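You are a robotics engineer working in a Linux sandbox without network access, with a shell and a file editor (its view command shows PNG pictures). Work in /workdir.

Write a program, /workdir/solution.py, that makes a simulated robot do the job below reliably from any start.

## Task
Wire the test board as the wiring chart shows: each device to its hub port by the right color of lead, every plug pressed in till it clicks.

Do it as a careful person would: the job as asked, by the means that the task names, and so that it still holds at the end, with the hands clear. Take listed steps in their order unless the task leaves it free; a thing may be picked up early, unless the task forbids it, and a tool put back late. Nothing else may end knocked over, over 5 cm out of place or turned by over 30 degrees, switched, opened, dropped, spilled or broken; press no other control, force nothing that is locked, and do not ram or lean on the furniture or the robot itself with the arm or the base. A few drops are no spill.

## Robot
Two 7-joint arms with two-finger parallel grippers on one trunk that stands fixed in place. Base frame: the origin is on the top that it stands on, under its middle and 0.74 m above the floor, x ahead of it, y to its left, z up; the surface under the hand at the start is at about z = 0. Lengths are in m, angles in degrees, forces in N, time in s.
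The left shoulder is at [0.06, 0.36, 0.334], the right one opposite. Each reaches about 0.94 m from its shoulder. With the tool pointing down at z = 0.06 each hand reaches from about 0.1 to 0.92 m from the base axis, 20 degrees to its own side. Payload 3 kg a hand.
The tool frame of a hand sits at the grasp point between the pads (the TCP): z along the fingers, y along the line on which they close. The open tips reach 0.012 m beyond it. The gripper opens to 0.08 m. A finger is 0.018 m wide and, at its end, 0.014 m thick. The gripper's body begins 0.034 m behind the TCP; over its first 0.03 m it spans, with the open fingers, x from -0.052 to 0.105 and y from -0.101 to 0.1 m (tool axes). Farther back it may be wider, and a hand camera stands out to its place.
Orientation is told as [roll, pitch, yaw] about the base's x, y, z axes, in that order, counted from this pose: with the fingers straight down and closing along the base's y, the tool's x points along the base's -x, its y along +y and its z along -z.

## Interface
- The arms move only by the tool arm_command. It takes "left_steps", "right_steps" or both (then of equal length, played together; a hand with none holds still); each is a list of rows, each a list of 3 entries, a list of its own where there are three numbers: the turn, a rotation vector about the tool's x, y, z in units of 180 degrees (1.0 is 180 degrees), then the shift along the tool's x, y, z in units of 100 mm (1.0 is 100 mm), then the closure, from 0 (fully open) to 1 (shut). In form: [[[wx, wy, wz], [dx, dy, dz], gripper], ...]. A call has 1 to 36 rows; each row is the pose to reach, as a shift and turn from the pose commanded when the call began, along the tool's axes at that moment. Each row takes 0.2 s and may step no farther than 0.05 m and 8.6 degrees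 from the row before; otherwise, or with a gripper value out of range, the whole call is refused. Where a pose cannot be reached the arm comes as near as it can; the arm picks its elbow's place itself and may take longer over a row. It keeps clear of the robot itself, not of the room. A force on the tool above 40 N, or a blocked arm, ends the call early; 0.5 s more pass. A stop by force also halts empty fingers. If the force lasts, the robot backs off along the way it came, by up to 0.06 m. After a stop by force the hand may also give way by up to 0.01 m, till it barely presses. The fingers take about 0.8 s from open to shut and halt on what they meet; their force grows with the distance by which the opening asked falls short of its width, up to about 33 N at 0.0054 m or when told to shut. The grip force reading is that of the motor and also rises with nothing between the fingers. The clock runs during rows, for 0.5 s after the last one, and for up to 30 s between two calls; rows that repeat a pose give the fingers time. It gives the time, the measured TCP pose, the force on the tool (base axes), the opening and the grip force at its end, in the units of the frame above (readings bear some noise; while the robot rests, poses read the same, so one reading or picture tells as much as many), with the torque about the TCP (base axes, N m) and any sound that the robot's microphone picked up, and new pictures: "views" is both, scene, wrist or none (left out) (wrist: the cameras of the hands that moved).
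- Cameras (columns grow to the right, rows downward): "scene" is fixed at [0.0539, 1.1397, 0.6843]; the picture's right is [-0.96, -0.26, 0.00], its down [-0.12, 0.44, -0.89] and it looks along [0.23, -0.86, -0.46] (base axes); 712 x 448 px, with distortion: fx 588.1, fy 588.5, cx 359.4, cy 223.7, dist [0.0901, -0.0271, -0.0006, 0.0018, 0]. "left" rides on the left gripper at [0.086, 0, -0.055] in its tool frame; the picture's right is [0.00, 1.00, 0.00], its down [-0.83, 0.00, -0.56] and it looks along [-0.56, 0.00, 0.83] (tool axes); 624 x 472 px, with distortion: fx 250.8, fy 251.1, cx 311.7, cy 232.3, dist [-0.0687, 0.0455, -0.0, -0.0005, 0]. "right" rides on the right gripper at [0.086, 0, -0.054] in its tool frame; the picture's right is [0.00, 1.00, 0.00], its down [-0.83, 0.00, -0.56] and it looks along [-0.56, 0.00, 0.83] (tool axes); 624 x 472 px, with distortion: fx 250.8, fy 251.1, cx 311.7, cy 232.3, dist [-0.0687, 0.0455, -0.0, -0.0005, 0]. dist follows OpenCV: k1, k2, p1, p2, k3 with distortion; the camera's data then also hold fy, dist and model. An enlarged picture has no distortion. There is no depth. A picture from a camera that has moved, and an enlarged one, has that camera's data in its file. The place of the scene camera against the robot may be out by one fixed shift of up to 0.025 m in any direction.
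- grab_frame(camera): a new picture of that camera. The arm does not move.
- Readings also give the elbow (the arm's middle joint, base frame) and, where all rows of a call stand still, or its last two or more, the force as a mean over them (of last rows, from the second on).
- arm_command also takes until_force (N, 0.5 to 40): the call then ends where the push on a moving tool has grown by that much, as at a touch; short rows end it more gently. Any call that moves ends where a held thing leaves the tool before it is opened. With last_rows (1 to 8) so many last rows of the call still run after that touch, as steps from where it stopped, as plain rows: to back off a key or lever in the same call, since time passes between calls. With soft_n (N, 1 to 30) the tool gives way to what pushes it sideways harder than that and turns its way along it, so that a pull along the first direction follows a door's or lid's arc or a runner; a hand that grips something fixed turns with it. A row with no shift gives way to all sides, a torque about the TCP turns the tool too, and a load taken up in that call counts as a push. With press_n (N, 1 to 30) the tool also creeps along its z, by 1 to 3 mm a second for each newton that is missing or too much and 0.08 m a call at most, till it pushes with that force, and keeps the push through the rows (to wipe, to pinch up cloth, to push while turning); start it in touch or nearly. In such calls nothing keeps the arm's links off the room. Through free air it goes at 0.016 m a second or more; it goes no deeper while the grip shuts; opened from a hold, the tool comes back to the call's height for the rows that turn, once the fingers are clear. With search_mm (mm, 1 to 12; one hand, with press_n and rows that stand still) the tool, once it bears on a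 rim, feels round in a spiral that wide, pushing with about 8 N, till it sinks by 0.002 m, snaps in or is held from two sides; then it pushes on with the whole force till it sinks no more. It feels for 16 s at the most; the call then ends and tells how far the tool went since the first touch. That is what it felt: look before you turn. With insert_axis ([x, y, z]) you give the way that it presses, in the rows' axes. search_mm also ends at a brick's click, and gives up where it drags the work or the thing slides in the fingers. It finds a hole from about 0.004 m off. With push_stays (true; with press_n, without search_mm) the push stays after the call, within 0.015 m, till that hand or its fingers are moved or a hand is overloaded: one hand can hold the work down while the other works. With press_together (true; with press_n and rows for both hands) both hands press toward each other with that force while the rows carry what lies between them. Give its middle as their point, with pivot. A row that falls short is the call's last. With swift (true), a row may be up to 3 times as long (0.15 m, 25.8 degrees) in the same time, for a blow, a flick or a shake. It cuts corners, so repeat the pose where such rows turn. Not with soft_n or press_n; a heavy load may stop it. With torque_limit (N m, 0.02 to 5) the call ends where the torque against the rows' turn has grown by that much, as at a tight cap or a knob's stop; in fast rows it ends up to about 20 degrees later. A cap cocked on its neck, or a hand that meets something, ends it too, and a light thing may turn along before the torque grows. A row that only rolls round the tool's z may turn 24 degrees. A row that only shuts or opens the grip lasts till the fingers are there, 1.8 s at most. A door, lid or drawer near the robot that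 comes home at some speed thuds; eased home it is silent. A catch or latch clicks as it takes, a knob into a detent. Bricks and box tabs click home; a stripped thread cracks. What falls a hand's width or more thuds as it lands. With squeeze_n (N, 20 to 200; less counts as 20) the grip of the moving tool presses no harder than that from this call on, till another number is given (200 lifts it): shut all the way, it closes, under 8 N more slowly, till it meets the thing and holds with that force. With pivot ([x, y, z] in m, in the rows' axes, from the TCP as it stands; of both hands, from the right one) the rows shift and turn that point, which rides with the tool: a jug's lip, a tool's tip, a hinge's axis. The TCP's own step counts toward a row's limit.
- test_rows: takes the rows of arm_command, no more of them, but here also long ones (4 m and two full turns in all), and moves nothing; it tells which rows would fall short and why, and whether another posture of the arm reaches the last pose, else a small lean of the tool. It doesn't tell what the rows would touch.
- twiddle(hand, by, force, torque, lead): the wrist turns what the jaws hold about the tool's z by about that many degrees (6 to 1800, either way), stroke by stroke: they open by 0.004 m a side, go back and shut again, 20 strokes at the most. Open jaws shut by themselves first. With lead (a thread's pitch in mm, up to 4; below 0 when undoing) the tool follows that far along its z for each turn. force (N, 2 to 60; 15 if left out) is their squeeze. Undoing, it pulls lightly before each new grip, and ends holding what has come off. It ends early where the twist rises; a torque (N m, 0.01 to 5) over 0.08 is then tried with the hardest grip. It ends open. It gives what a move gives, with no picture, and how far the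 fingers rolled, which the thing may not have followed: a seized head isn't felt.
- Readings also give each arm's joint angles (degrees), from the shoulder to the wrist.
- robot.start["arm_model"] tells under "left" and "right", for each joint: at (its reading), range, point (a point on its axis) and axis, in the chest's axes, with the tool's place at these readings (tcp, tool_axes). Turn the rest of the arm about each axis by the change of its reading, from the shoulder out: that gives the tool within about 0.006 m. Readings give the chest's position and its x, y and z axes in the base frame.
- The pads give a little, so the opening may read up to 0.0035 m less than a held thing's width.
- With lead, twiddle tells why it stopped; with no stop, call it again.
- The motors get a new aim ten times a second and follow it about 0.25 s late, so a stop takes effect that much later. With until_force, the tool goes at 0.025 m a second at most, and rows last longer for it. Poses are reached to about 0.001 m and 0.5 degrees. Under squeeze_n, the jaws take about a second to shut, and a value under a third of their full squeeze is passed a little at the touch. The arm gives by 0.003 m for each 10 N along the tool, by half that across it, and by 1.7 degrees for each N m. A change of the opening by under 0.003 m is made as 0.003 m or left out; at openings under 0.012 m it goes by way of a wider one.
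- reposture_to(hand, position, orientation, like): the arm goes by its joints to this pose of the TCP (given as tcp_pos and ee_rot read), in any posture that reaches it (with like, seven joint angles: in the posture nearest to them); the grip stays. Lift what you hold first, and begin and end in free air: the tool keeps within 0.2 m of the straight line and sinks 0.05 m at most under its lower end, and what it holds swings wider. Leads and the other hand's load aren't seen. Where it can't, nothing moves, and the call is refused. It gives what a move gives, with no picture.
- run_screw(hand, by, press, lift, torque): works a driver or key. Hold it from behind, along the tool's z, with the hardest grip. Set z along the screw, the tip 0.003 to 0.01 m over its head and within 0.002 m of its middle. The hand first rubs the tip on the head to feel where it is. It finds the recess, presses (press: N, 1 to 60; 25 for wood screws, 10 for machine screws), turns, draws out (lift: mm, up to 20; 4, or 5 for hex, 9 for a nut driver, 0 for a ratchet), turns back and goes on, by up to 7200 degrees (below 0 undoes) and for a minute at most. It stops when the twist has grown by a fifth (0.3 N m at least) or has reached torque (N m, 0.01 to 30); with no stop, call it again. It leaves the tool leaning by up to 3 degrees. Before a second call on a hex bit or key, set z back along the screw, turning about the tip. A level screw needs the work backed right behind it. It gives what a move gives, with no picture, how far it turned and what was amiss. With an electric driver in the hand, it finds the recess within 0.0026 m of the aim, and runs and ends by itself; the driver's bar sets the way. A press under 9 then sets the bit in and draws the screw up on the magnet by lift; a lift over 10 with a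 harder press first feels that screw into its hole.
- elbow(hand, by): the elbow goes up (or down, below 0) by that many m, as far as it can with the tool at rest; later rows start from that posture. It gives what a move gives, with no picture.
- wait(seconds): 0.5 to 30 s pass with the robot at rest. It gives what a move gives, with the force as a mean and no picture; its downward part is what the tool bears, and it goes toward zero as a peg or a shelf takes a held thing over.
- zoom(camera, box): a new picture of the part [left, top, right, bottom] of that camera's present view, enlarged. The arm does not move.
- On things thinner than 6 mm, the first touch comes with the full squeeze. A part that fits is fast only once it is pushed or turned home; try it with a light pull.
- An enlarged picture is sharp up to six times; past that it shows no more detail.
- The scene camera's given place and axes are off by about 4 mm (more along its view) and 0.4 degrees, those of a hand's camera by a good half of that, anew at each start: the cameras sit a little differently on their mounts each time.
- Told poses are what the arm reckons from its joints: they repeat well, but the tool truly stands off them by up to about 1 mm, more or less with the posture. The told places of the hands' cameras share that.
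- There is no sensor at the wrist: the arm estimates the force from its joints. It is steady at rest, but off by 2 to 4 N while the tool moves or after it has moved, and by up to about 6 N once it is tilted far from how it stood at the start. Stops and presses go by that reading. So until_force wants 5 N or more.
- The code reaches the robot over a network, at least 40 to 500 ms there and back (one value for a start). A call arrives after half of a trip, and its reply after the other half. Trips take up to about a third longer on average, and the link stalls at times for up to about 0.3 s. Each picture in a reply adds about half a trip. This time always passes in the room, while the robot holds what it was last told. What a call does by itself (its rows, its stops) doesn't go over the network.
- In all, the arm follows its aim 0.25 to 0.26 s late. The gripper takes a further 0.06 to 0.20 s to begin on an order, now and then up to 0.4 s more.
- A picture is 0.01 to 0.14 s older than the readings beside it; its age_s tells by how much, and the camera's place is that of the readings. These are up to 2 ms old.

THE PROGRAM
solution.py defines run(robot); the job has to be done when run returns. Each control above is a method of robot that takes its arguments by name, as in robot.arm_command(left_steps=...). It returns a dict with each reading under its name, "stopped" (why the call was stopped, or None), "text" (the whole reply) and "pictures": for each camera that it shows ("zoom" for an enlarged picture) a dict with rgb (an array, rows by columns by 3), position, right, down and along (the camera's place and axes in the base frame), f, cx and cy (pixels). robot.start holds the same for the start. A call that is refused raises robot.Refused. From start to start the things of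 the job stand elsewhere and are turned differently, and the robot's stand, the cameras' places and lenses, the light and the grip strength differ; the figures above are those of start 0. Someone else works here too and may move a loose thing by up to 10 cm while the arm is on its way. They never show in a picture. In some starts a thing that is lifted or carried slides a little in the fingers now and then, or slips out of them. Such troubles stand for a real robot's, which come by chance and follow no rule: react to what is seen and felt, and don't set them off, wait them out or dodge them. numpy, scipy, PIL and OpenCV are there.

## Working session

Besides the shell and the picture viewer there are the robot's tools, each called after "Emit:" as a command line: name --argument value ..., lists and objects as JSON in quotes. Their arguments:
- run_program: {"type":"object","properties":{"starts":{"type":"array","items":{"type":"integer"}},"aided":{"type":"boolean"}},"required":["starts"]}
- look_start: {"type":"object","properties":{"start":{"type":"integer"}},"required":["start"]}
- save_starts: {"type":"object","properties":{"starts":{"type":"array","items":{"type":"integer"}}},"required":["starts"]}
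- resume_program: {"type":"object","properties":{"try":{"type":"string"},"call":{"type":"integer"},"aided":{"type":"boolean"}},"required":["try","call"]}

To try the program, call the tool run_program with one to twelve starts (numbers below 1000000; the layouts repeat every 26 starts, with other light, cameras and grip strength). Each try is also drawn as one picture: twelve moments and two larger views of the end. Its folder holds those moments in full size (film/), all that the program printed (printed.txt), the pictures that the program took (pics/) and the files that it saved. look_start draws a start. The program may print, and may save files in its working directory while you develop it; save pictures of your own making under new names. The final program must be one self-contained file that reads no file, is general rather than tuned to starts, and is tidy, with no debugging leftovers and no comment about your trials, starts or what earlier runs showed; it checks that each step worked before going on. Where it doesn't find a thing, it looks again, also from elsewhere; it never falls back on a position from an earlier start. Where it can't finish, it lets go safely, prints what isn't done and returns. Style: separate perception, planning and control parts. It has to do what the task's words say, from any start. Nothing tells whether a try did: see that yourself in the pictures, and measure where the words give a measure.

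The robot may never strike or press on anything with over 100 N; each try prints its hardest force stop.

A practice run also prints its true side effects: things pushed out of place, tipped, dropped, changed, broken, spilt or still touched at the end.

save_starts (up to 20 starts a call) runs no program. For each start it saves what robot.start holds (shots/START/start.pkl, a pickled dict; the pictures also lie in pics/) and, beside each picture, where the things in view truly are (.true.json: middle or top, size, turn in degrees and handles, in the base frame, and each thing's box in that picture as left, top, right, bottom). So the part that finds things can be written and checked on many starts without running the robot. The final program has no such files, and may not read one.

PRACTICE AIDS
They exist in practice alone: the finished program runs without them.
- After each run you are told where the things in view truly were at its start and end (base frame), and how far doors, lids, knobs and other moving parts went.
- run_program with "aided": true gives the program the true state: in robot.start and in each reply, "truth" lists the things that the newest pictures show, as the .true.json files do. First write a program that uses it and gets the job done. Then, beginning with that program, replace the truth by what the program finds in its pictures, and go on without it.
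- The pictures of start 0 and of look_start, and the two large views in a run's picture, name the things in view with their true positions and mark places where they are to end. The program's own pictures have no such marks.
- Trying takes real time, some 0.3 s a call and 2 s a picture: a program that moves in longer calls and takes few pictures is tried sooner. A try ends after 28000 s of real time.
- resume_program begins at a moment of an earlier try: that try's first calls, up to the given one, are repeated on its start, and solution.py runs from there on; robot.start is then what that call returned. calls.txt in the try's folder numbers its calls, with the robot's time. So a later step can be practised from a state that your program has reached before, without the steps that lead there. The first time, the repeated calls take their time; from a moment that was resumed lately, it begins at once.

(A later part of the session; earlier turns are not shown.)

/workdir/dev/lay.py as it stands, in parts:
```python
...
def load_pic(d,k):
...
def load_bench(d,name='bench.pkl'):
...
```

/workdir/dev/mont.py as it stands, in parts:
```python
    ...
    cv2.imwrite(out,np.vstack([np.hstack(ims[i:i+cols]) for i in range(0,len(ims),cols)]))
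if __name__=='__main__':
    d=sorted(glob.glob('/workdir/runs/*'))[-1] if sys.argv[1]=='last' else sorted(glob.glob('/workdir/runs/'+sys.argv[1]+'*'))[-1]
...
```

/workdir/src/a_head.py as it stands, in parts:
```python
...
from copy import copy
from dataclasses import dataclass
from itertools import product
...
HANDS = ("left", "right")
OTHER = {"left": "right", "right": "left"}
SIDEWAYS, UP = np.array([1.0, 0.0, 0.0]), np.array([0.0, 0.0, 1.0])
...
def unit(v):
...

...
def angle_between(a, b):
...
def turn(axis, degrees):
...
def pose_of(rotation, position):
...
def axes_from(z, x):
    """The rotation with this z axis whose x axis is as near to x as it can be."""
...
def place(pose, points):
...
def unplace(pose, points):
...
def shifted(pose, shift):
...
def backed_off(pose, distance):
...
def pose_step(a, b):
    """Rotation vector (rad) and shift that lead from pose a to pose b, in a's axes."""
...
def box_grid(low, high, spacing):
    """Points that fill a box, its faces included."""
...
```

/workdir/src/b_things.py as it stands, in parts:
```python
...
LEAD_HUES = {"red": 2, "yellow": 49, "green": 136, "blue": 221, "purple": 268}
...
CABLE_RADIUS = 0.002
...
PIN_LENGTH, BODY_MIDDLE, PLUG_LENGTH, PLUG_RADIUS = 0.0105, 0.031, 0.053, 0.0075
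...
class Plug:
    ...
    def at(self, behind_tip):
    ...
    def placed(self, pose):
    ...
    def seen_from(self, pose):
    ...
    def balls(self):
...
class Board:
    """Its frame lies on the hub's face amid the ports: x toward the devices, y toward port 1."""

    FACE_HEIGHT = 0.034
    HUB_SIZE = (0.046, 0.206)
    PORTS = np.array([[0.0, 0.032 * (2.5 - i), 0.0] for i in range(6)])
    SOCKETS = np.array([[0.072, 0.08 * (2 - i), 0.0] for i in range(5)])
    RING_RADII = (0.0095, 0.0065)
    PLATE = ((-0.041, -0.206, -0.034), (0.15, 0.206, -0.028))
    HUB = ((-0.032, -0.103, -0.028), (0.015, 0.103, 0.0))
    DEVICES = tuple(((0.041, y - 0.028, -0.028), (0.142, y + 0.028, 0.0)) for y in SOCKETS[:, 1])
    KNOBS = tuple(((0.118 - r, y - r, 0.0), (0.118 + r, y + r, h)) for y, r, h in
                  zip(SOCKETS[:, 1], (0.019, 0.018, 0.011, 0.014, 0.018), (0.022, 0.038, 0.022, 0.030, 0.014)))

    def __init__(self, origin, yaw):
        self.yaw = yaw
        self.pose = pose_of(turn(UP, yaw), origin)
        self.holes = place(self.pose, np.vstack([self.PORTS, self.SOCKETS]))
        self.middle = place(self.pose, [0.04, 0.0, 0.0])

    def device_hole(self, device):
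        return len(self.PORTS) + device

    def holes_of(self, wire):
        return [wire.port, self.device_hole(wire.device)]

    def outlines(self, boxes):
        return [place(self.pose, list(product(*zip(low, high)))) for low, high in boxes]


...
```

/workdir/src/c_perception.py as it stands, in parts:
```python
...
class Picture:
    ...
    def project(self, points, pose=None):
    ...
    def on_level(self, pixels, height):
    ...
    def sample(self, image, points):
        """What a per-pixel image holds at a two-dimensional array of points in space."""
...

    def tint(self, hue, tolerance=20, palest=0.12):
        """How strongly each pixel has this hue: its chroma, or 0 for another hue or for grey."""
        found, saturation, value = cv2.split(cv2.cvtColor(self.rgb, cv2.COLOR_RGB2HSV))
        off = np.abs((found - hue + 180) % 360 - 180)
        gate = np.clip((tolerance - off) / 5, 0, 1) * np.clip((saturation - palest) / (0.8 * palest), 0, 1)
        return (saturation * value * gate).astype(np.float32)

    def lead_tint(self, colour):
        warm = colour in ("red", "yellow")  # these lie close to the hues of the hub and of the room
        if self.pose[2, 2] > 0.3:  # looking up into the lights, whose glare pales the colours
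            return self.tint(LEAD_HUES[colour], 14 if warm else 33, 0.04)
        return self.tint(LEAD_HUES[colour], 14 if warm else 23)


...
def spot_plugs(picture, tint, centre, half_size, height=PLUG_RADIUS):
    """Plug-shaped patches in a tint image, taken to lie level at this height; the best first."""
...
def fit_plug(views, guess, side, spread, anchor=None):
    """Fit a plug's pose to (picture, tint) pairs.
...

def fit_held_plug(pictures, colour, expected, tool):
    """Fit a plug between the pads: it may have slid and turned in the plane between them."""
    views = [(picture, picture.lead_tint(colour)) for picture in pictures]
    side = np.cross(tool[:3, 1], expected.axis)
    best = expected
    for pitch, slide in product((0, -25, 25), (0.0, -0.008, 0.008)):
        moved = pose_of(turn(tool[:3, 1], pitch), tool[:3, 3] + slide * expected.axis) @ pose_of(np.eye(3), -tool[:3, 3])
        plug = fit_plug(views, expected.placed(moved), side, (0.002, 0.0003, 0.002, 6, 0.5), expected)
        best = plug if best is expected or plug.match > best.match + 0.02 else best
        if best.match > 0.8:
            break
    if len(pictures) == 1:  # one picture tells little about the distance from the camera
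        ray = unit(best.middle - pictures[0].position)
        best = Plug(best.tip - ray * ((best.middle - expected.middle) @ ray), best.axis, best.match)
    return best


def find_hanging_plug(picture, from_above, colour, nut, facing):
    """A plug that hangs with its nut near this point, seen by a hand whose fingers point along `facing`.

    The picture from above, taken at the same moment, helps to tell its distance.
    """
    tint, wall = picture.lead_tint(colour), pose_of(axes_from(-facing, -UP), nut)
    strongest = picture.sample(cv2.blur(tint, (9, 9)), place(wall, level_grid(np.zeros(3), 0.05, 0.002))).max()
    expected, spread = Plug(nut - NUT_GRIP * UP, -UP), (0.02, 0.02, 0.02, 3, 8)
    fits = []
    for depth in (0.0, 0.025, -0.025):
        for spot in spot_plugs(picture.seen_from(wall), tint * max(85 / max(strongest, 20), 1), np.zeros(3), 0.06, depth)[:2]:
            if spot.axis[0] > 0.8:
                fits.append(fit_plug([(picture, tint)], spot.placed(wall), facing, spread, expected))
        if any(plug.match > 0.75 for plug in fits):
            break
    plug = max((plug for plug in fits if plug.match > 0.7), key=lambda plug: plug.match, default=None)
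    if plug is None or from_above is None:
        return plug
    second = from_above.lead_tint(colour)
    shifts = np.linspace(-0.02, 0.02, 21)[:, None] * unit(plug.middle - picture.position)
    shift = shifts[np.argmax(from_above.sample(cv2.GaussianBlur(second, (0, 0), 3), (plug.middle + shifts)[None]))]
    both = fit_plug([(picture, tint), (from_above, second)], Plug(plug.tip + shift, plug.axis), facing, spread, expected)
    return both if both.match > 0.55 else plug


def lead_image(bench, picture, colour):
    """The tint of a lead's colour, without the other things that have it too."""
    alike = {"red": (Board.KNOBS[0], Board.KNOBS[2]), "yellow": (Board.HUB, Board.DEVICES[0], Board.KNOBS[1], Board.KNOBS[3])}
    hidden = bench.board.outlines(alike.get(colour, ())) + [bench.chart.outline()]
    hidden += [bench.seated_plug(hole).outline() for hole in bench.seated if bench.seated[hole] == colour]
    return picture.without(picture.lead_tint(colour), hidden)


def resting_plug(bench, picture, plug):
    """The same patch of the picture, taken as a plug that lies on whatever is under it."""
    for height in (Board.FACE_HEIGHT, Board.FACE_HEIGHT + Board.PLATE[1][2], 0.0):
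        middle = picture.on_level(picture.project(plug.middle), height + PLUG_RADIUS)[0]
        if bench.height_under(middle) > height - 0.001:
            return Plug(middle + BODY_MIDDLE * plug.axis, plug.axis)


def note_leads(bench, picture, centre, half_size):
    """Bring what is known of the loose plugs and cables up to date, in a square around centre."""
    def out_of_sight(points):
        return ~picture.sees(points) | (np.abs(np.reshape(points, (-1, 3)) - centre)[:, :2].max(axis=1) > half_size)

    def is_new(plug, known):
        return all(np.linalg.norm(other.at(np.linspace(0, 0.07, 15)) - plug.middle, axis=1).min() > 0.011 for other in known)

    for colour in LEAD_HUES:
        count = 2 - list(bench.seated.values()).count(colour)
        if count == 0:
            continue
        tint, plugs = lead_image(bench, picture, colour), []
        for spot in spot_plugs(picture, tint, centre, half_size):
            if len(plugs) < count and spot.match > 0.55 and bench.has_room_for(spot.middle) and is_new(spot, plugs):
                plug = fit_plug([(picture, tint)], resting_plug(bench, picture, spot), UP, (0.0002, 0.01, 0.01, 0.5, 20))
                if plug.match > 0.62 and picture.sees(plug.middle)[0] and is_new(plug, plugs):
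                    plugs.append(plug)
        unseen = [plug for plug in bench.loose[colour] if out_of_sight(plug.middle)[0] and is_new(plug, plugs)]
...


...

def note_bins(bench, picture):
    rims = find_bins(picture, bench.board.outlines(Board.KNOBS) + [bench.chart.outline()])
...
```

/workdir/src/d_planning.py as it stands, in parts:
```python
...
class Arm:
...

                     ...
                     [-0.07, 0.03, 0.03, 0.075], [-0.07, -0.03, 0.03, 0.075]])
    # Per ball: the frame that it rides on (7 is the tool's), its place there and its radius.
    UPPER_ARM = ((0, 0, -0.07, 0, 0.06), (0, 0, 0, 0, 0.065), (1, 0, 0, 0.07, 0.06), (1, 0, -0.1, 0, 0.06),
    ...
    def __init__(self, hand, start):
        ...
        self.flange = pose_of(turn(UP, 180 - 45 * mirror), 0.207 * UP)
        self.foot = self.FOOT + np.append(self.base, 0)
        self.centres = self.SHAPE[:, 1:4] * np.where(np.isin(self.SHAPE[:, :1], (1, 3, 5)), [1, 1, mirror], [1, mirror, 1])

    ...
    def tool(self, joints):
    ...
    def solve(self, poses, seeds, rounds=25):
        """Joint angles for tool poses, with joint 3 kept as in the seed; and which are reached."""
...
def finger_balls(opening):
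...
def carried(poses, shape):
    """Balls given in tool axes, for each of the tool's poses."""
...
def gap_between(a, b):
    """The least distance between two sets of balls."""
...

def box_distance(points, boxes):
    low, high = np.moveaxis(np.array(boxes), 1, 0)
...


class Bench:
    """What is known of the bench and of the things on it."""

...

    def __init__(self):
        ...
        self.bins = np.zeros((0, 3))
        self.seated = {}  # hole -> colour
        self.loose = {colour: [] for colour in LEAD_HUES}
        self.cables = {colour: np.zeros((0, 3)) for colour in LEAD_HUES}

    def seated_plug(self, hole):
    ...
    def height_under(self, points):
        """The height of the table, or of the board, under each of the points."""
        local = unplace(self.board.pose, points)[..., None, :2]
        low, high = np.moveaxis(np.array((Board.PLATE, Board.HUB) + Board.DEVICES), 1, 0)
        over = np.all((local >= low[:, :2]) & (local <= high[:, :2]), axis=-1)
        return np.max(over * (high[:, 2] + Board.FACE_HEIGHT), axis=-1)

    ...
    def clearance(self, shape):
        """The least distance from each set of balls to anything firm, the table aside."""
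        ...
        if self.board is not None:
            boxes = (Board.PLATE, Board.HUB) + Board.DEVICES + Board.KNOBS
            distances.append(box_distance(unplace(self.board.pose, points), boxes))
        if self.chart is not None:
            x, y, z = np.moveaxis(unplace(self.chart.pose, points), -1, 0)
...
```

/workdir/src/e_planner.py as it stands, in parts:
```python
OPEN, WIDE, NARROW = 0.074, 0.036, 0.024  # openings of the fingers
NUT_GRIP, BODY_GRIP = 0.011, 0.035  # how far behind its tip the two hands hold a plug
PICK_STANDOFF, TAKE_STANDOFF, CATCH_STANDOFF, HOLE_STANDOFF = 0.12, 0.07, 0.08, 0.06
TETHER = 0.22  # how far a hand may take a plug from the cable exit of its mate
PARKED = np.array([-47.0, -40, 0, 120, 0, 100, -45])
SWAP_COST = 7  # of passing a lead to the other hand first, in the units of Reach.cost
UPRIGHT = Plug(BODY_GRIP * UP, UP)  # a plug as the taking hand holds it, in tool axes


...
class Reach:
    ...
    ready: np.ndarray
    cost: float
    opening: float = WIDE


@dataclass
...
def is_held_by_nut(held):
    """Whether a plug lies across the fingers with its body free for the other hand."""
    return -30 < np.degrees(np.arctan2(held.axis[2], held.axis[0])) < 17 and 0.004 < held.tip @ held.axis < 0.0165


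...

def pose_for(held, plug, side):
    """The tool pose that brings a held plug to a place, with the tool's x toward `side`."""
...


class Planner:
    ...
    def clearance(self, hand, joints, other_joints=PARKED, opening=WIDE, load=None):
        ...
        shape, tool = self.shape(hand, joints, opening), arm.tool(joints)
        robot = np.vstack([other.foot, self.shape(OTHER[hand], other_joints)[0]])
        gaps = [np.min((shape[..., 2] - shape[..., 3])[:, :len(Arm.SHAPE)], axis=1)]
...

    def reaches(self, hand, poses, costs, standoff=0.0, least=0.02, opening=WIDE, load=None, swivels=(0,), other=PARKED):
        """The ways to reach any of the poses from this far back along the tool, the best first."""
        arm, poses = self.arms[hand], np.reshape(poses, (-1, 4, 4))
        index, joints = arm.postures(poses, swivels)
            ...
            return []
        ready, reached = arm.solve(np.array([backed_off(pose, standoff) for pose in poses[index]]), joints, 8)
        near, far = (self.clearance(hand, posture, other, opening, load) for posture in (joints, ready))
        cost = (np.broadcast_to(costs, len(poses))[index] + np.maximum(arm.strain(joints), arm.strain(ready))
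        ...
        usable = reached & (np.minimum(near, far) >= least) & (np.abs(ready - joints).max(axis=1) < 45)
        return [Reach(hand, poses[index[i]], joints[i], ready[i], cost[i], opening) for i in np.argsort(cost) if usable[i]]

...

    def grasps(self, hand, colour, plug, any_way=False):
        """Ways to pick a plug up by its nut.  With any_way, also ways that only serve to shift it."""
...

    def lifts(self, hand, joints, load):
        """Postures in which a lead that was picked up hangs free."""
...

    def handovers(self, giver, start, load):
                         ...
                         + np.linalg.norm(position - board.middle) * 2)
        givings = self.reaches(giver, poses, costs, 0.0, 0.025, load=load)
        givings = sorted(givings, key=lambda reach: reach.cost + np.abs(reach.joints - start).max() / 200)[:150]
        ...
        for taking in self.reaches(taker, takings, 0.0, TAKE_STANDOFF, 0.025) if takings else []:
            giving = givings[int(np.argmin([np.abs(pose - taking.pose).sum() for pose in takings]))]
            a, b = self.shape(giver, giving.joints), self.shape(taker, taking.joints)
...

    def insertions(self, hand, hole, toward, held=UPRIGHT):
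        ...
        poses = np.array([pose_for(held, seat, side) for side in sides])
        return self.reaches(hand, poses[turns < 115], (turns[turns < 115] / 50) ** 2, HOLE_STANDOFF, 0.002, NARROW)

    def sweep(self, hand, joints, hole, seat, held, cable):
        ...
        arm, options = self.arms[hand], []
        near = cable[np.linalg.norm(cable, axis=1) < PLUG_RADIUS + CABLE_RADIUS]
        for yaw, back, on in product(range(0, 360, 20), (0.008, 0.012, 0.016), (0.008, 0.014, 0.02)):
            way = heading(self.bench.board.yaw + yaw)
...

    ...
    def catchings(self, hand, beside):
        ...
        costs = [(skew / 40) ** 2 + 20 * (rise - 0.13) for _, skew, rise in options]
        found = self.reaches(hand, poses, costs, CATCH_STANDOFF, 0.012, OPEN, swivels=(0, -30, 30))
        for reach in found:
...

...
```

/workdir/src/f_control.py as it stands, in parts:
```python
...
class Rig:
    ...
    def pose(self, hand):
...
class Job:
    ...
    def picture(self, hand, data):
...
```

View /workdir/view/a.png

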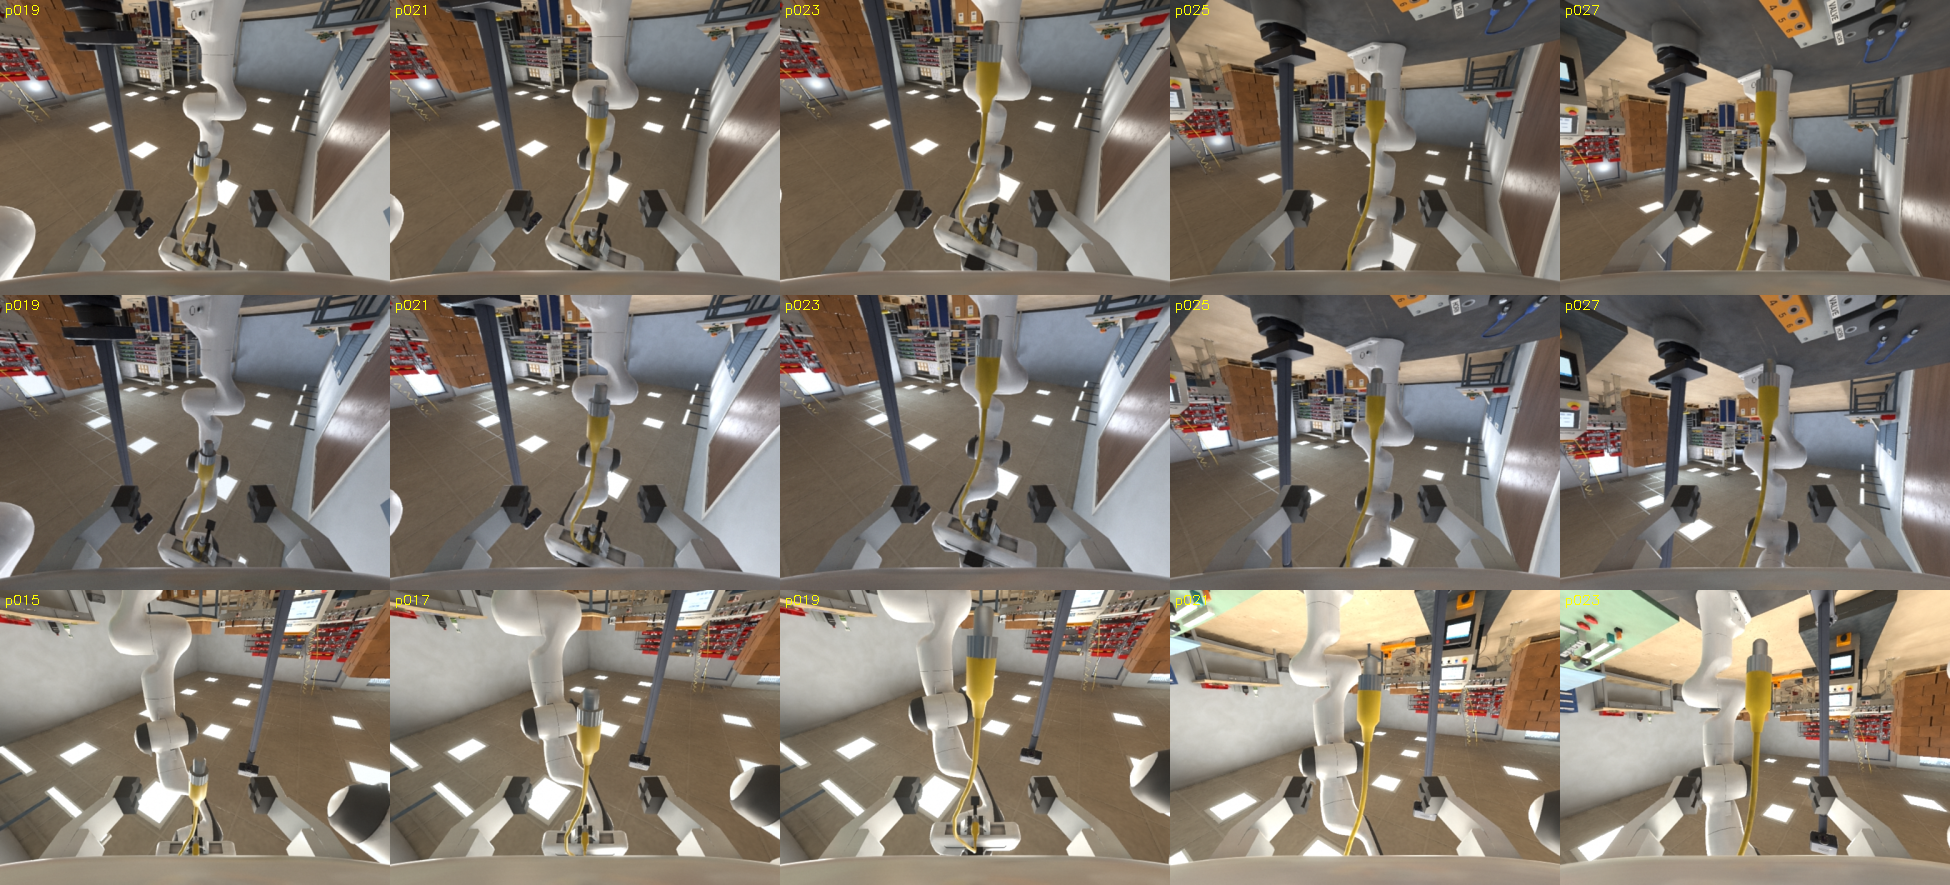

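```bash
cd /workdir; python3 - <<'E'
import re
p='src/c_perception.py'; s=open(p).read()
s=s.replace('''    def tint(self, hue, tolerance=20, palest=0.12):''','''    def tint(self, hue, tolerance=20):''')
s=s.replace('''np.clip((saturation - palest) / (0.8 * palest), 0, 1)''','''np.clip((saturation - 0.12) / 0.1, 0, 1)''')
s=s.replace('''        if self.pose[2, 2] > 0.3:  # looking up into the lights, whose glare pales the colours
            return self.tint(LEAD_HUES[colour], 14 if warm else 33, 0.04)
''','')
s=s.replace("(0.02, 0.02, 0.02, 3, 8)","(0.02, 0.02, 0.02, 0.3, 8)")
open(p,'w').write(s)
E
cat > /tmp/h.py <<'E'
exec(open('/workdir/dev/lay.py').read())
import re
for s in (0,7,11):
    d=f'runs/031_start{s}'; L=open(d+'/log.txt').read().split('\n')
    for i,l in enumerate(L):
        if 'CATCHER' in l and l.split()[3] in('0.085','0.075'):
            h=l.split()[1]; ks={x.split()[2]:int(x.split()[1]) for x in L[i-2:i]}
            nut,fac=[np.array(eval(x)) for x in re.findall(r'\[[^\]]*\]',l)]
            a,b=load_pic(d,ks[h]),load_pic(d,ks[OTHER[h]])
            t=min([t for t in a.meta['truth'] if t['name']=='yellow plug'],key=lambda t:np.linalg.norm(t['centre']-nut))
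            F=axes_from(fac,-UP); out=[]
            for sec in (None,b):
                p=find_hanging_plug(a,sec,'yellow',nut,fac)
                out.append('None' if p is None else 'm%.2f %s'%(p.match,((p.at(0.0265)-t['centre'])@F*1000).round(1)))
            print(s,l.split()[2:5],out)
E
python3 /tmp/h.py
```

```text
0 ['0.05', '0.085', '0'] ['m0.95 [ 0.1 -0.3 -3.9]', 'm0.95 [ 0.1 -0.3 -3.9]']
0 ['0.04', '0.075', '20'] ['m0.95 [-0.1 -0.6 -5.4]', 'm0.95 [-0.1 -0.6 -5.4]']
0 ['0.02', '0.085', '30'] ['m0.94 [-0.6 -0.3 -4.1]', 'm0.94 [-0.6 -0.3 -4.1]']
7 ['0.05', '0.085', '0'] ['m0.96 [-0.9 -0.1 -3.7]', 'm0.96 [-0.9 -0.1 -3.7]']
7 ['0.04', '0.075', '20'] ['m0.96 [-1.1 -0.4 -4.2]', 'm0.96 [-1.1 -0.4 -4.2]']
7 ['0.02', '0.085', '30'] ['m0.94 [-1.3 -0.6 -2.9]', 'm0.94 [-1.3 -0.6 -2.9]']
11 ['0.05', '0.085', '0'] ['m0.95 [ 0.6 -1.  -4.1]', 'm0.68 [-0.2 -0.8  0.7]']
11 ['0.04', '0.075', '20'] ['m0.95 [ 0.1 -1.  -4.7]', 'm0.68 [ 0.1 -0.9  0.2]']
11 ['0.02', '0.085', '30'] ['m0.84 [-0.8 -1.  -3.9]', 'm0.66 [ 0.2 -0.9 -0.2]']
```

```bash
cd /workdir; python3 - <<'E'
def sub(path, *pairs):
    s=open(path).read()
    for a,b in pairs:
        assert s.count(a)==1,(path,a[:70],s.count(a))
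        s=s.replace(a,b)
    open(path,'w').write(s)
def between(path,a,b):
    s=open(path).read(); i=s.index(a); return s[i:s.index(b,i)]
open('dev/ed.py','w').write('''def sub(path, *pairs):
    s=open(path).read()
    for a,b in pairs:
        assert s.count(a)==1,(path,a[:70],s.count(a))
        s=s.replace(a,b)
    open(path,'w').write(s)
def between(path,a,b):
    s=open(path).read(); i=s.index(a); return s[i:s.index(b,i)]
C,D,P,F='/workdir/src/c_perception.py','/workdir/src/d_planning.py','/workdir/src/e_planner.py','/workdir/src/f_control.py'
''')
C,D,P,F='src/c_perception.py','src/d_planning.py','src/e_planner.py','src/f_control.py'
sub(C,(between(C,'def fit_held_plug','def lead_image'),'''def fit_held_plug(pictures, colour, expected, tool, trusted=False):
    """Fit a plug between the pads: it may have slid and turned in the plane between them.

    One picture tells little about tilt, so a trusted tilt is kept unless the picture is clearly against it.
    """
    views = [(picture, picture.lead_tint(colour)) for picture in pictures]
    side = np.cross(tool[:3, 1], expected.axis)
    best = expected
    for pitch, slide in product((0, -25, 25), (0.0, -0.008, 0.008)):
        moved = pose_of(turn(tool[:3, 1], pitch), tool[:3, 3] + slide * expected.axis) @ pose_of(np.eye(3), -tool[:3, 3])
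        plug = fit_plug(views, expected.placed(moved), side, (0.002, 0.0003, 0.002, 6, 0.5), expected)
        best = plug if best is expected or plug.match > best.match + 0.02 else best
        if best.match > 0.8:
            break
    if trusted:
        steady = fit_plug(views, expected, side, (0.0002, 0.0003, 0.002, 0.5, 0.5))
        best = steady if steady.match > best.match - 0.035 else best
    if len(pictures) == 1:  # nor does it tell much about the distance from the camera
        ray = unit(best.middle - pictures[0].position)
        best = Plug(best.tip - ray * ((best.middle - expected.middle) @ ray), best.axis, best.match)
    return best


def find_hanging_plug(picture, colour, nut, facing):
    """A plug that hangs with its nut near this point, seen by a camera that faces it from the side."""
    tint, wall = picture.lead_tint(colour), pose_of(axes_from(-facing, -UP), nut)
    expected, fits = Plug(nut - NUT_GRIP * UP, -UP), []
    for depth in (0.0, 0.025, -0.025):
        for spot in spot_plugs(picture.seen_from(wall), tint, np.zeros(3), 0.06, depth)[:3]:
            if spot.axis[0] > 0.8:
                fits.append(fit_plug([(picture, tint)], spot.placed(wall), facing, (0.02, 0.02, 0.02, 0.5, 8), expected))
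        if any(plug.match > 0.8 for plug in fits):
            break
    return max((plug for plug in fits if plug.match > 0.7), key=lambda plug: plug.match, default=None)


'''),
('''                plug = fit_plug([(picture, tint)], resting_plug(bench, picture, spot), UP, (0.0002, 0.01, 0.01, 0.5, 20))
''','''                plug = fit_lying_plug(bench, picture, tint, spot)
'''),
(between(C,'def resting_plug','def note_leads'),'''def fit_lying_plug(bench, picture, tint, spot):
    """Fit a plug to a patch of the picture: level on whatever is under it, or else propped up."""
    for height in (Board.FACE_HEIGHT, Board.FACE_HEIGHT + Board.PLATE[1][2], 0.0):
        middle = picture.on_level(picture.project(spot.middle), height + PLUG_RADIUS)[0]
        if bench.height_under(middle) > height - 0.001:
            break
    level = fit_plug([(picture, tint)], Plug(middle + BODY_MIDDLE * spot.axis, spot.axis), UP, (0.0002, 0.01, 0.01, 0.5, 20))
    if level.match > 0.7:
        return level
    propped = fit_plug([(picture, tint)], level, UP, (0.003, 0.01, 0.01, 15, 20))
    return propped if propped.match > level.match + 0.1 and min(propped.tip[2], propped.middle[2]) > 0 else level


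'''),
('''def note_bins(''','''def shows_seated(picture, bench, hole):
    """Whether the picture has the right colour where the body of a seated plug should be."""
    body = bench.seated_plug(hole).at(np.linspace(0.024, 0.04, 9))
    return np.mean(picture.sample(picture.lead_tint(bench.seated[hole]), body[None]) > 12) > 0.5


def note_bins('''))
sub(D,('''    # Per ball: the frame''','''    KEEP_OUT = balls(np.outer(np.arange(0, 0.26, 0.03), UP), 0.106)  # the robot keeps the other arm out of this
    # Per ball: the frame'''),
('''        self.foot = self.FOOT + np.append(self.base, 0)
''','''        self.foot, self.keep_out = self.FOOT + np.append(self.base, 0), self.KEEP_OUT + np.append(self.base, 0)
'''),
(between(D,'def box_distance','class Bench'),'''def box_distance(points, boxes, rounded=False):
    """The distance to the nearest of the boxes, or of the upright cylinders that fit into them."""
    low, high = np.moveaxis(np.array(boxes), 1, 0)
    offsets = np.abs(points[..., None, :] - (low + high) / 2)
    if rounded:
        offsets[..., 0], offsets[..., 1] = np.linalg.norm(offsets[..., :2], axis=-1), 0
    outside = offsets - (high - low) / 2
    return np.min(np.linalg.norm(np.maximum(outside, 0), axis=-1) + np.minimum(outside.max(axis=-1), 0), axis=-1)


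'''),
('''            boxes = (Board.PLATE, Board.HUB) + Board.DEVICES + Board.KNOBS
            distances.append(box_distance(unplace(self.board.pose, points), boxes))
''','''            local = unplace(self.board.pose, points)
            distances += [box_distance(local, Board.BLOCKS), box_distance(local, Board.KNOBS, rounded=True)]
'''),
("np.array((Board.PLATE, Board.HUB) + Board.DEVICES), 1, 0)","np.array(Board.BLOCKS), 1, 0)"),
('''        self.seated = {}  # hole -> colour
''','''        self.seated = {}  # hole -> colour
        self.attempts = []  # the grasps that were tried so far
'''))
sub('src/b_things.py',('''    KNOBS = tuple(''','''    BLOCKS = (PLATE, HUB) + DEVICES
    KNOBS = tuple('''))
sub(P,('''PICK_STANDOFF, TAKE_STANDOFF, CATCH_STANDOFF, HOLE_STANDOFF = 0.12, 0.07, 0.08, 0.06
''','''PICK_STANDOFF, TAKE_STANDOFF, HOLE_STANDOFF = 0.12, 0.07, 0.06
WATCHING = pose_of(turn([0, 1, 0], 20), [-0.075, 0.0, -0.04])  # from the pose for a catch to a level view of the plug
'''),
('''UPRIGHT = Plug(BODY_GRIP * UP, UP)  # a plug as the taking hand holds it, in tool axes
''','''UPRIGHT = Plug(BODY_GRIP * UP, UP)  # the two ways to hold a plug, in tool axes
BY_NUT = Plug(NUT_GRIP * SIDEWAYS + 0.003 * UP, SIDEWAYS)
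'''),
('''    cost: float
    opening: float = WIDE
''','''    cost: float
    choice: int  # which of the poses on offer it is
    opening: float
'''),
("return -30 < np.degrees(np.arctan2(held.axis[2], held.axis[0])) < 17 and 0.004 < held.tip @ held.axis < 0.0165",
 "return -35 < np.degrees(np.arctan2(held.axis[2], held.axis[0])) < 22 and 0.003 < held.tip @ held.axis < 0.0215"),
('''def pose_for(''','''def nut_pose(plug, holder_pose):
    """Where a hand must be to take a plug by its nut from a hand that holds it upright."""
    fingers = -holder_pose[:3, 0]
    grip = min(NUT_GRIP, (plug.tip - holder_pose[:3, 3]) @ plug.axis - 0.0225)
    return pose_of(axes_from(fingers, plug.axis), plug.at(grip) - 0.003 * fingers)


def pose_for('''),
("robot = np.vstack([other.foot, self","robot = np.vstack([other.foot, other.keep_out, self"),
('''        """The ways to reach any of the poses from this far back along the tool, the best first."""
''','''        """The ways to reach any of the poses, the best first.

        Each begins at the standoff: a distance back along the tool, or a pose in the tool's axes.
        """
'''),
('''        ready, reached = arm.solve(np.array([backed_off(pose, standoff) for pose in poses[index]]), joints, 8)
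''','''        ready, reached = arm.solve(poses[index] @ (standoff if np.ndim(standoff) else backed_off(np.eye(4), standoff)), joints, 8)
'''),
("ready[i], cost[i], opening)","ready[i], cost[i], index[i], opening)"),
(between(P,'    def grasps(','    def lifts('),'''    def pinch(self, rotation, point, openings, obstacles, cables):
        """The best way for fingers turned like this to shut on a point: cost, pose and opening."""
        options = [(np.inf, None, None)]
        for opening, aside, cost in openings:
            swept = box_grid([-0.01, -opening / 2 - 0.015, 0.012], [0.01, opening / 2 + 0.015, 0.012], 0.007)
            pose = pose_of(rotation, point + aside * rotation[:, 1] - 0.006 * rotation[:, 2])
            tips = place(pose, swept)
            lack = np.max(self.bench.height_under(tips) + 0.0015 - tips[:, 2])
            snags = gap_between(balls(place(pose, swept * [0.6, 0.85, 0.5]), 0.005), cables) < 0
            pose = shifted(pose, max(lack + 0.003 * snags, 0) * UP)
            fingers = carried(pose[None], finger_balls(opening))
            room, depth = gap_between(fingers, obstacles)[0], unplace(pose, point)[2]
            if room > -0.004 and depth < 0.0115 and self.bench.clearance(fingers)[0] > 0.001:
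                options.append((cost + 4 * snags + max(1 - room / 0.004, 0) * 2 + max(depth - 0.008, 0) * 500, pose, opening))
            if options[-1][0] < 0.5:
                break
        return min(options, key=lambda option: option[0])

    def grasps(self, hand, plug, any_way=False):
        """Ways to pick a plug up by its nut, the best first.  With any_way, by its body and from all sides."""
        bench = self.bench
        obstacles = np.vstack([np.zeros((0, 4))] + [other.balls() for plugs in bench.loose.values() for other in plugs
                                                    if np.linalg.norm(other.middle - plug.middle) > 0.01])
        cables = np.vstack(list(bench.cables.values()))
        cables = balls(cables[np.linalg.norm(cables - plug.middle, axis=1) < 0.08], CABLE_RADIUS)
        point, dip = plug.at(BODY_MIDDLE if any_way else NUT_GRIP), angle_between(plug.axis, UP) - 90
        skews = np.add.outer((0, 180), (0, -25, 25, -50, 50)).ravel() if any_way else (0, -14, 14, -28, 28, -42, 42)
        turns = []
        for skew, lean, roll in product(skews, (0, 11, 22, 33, -6, -14), (0, -8, 8)):
            pitch = dip * np.cos(np.radians(skew)) - lean
            cost = (pitch / (20 if pitch < 0 or any_way else 6)) ** 2 + abs((skew + 90) % 180 - 90) / 7 + abs(roll) / 8
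            if -30 < pitch < 17:
                rotation = axes_from(-UP, turn(UP, skew) @ plug.axis) @ turn([0, 1, 0], -lean) @ turn(SIDEWAYS, roll)
                turns.append((cost, np.radians(skew), rotation))
        turns.sort(key=lambda option: option[0])
        found = []
        for first in range(0, len(turns), 16):
            if found and found[0].cost < turns[first][0]:
                break
            options = []
            for cost, skew, rotation in turns[first:first + 16]:
                extra = 2 * (0.009 * abs(np.tan(skew)) + PLUG_RADIUS / abs(np.cos(skew)) - PLUG_RADIUS)
                openings = [(WIDE + extra, 0, 0)] + [(NARROW + extra, aside, 0.5 + 200 * abs(aside)) for aside in (0, 0.003, -0.003)]
                more, pose, opening = self.pinch(rotation, point, openings, obstacles, cables)
                if pose is not None:
                    options.append((cost + more + self.bad_luck(hand, pose), pose, opening))
            if options:
                costs, poses, openings = zip(*options)
                found += [replace(reach, opening=openings[reach.choice]) for reach in
                          self.reaches(hand, poses, costs, PICK_STANDOFF, 0.001, 2 * PLUG_RADIUS, swivels=(0, -30, 30))]
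                found.sort(key=lambda reach: reach.cost)
        return found

    def bad_luck(self, hand, pose):
        """A cost for grasps like those that were tried before."""
        return sum(2 + 3 * (np.linalg.norm(pose_step(tried.pose, pose)[0]) < 0.2) for tried in self.bench.attempts
                   if tried.hand == hand and np.linalg.norm(tried.pose[:3, 3] - pose[:3, 3]) < 0.015)

'''),
("givings = self.reaches(giver, poses, costs, 0.0, 0.025, load=load)","givings = self.reaches(giver, poses, costs, TAKE_STANDOFF, 0.025, load=load)"),
("givings[int(np.argmin([np.abs(pose - taking.pose).sum() for pose in takings]))]","givings[taking.choice]"),
("(turns[turns < 115] / 50) ** 2","(turns[turns < 115] / 22) ** 2"),
('''        near = cable[np.linalg.norm(cable, axis=1) < PLUG_RADIUS + CABLE_RADIUS]
''','''        distances = np.linalg.norm(cable, axis=1)
        near = cable[distances < max(distances.min(), 0.0045) + 0.005]
'''),
("found = self.reaches(hand, poses, costs, CATCH_STANDOFF, 0.012","found = self.reaches(hand, poses, costs, WATCHING, 0.012"),
)
sub('src/a_head.py',("from dataclasses import dataclass","from dataclasses import dataclass, replace"))
E
cat > /tmp/g.py <<'E'
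exec(open('/workdir/dev/lay.py').read())
def report(b,P):
    out=[]
    for c in LEAD_HUES:
        best=[]
        for pl in b.loose[c]:
            for h in HANDS:
                for aw in (False,True):
                    g=P.grasps(h,pl,aw)
                    if g: best.append((float(g[0].cost)+7*aw,h[0]+('*' if aw else ''),g[0],pl))
        best.sort(key=lambda x:x[0]); d=''
        if best:
            g,pl=best[0][2:]; a=pl.seen_from(g.pose).axis; d='(s%.0f p%.0f)'%(np.degrees(np.arcsin(a[1])),np.degrees(np.arcsin(a[2])))
        out.append('%s %s%s'%(c[0],' '.join('%s%.1f'%(h,v) for v,h,_,_ in best[:2]) or 'NONE',d))
    return ' | '.join(out)
if __name__=='__main__':
  for i in range(12):
    d=f'/workdir/runs/028_start{i}'; b,D=load_bench(d,sorted(glob.glob(d+'/step*'))[0].split('/')[-1]); P=Planner(D['start'],b); t=time.time()
    print(i,report(b,P),'%.1fs'%(time.time()-t),flush=True)
  b,D=load_bench('/workdir/runs/028_start0','step594.pkl'); print(report(b,Planner(D['start'],b)))
E
python3 /tmp/g.py
```

```text
0 r r0.0 r1.0(s0 p-0) | y l2.2 l*8.1(s-0 p-0) | g r0.3 r4.7(s0 p-11) | b l0.0 l0.2(s-0 p-0) | p r0.0 l2.1(s0 p0) 4.7s
1 r r0.0 r0.0(s0 p0) | y l0.0 l0.0(s-0 p-0) | g r4.5 r*11.3(s28 p-10) | b l0.0 l0.0(s0 p0) | p r0.0 r1.5(s-0 p0) 4.4s
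2 r r0.0 r1.0(s0 p-0) | y l0.0 l1.5(s-0 p0) | g r3.1 r8.0(s14 p-11) | b l0.0 l0.3(s0 p0) | p r0.3 l2.5(s-0 p-0) 5.0s
3 r r0.3 l0.8(s0 p0) | y l10.6 l*12.2(s29 p2) | g l2.0 r2.4(s-0 p-11) | b l0.3 l0.4(s-0 p0) | p r0.4 l3.0(s-0 p0) 4.7s
4 r r0.2 r1.1(s-0 p0) | y l0.0 l0.0(s0 p-0) | g r9.0 r*16.3(s42 p-16) | b l0.0 l0.0(s0 p0) | p r1.0 l3.3(s0 p-11) 5.5s
5 r r0.0 r0.0(s0 p0) | y l0.0 l0.4(s-0 p0) | g r5.2 r*14.8(s28 p-10) | b l0.0 l0.0(s-0 p0) | p r1.9 r2.6(s0 p6) 5.1s
6 r r0.0 r0.0(s0 p-0) | y l0.4 l3.0(s0 p-11) | g r0.0 r0.2(s0 p-0) | b l0.0 l0.0(s0 p0) | p l0.0 r0.0(s0 p0) 3.9s
7 r r0.0 r1.4(s-0 p0) | y l0.6 l2.9(s0 p-11) | g r0.8 r5.1(s0 p-11) | b l0.0 l2.6(s0 p0) | p r1.2 r2.7(s-0 p0) 5.3s
8 r r0.7 r0.9(s0 p-0) | y l0.0 l2.1(s0 p-0) | g r0.0 r0.0(s-0 p-0) | b l0.0 l0.0(s0 p0) | p r2.1 r3.6(s-14 p0) 3.8s
9 r r0.0 r1.5(s-0 p-0) | y l4.9 l*12.6(s-28 p-9) | g r4.7 r*12.6(s28 p-10) | b l0.0 l0.3(s0 p0) | p r0.0 r2.3(s-0 p0) 5.1s
10 r r0.0 r0.0(s-0 p0) | y l0.3 l0.3(s-0 p-11) | g r4.9 r*14.8(s28 p-10) | b l0.2 r4.8(s-0 p0) | p r0.0 r1.8(s0 p0) 4.9s
11 r r0.4 r1.1(s-0 p0) | y l1.3 l7.6(s-0 p-11) | g r0.6 r4.9(s0 p-0) | b l0.1 l0.4(s0 p0) | p r0.0 r0.0(s-0 p0) 4.4s
r NONE | y l4.0 l*11.0(s0 p0) | g NONE | b NONE | p NONE
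```

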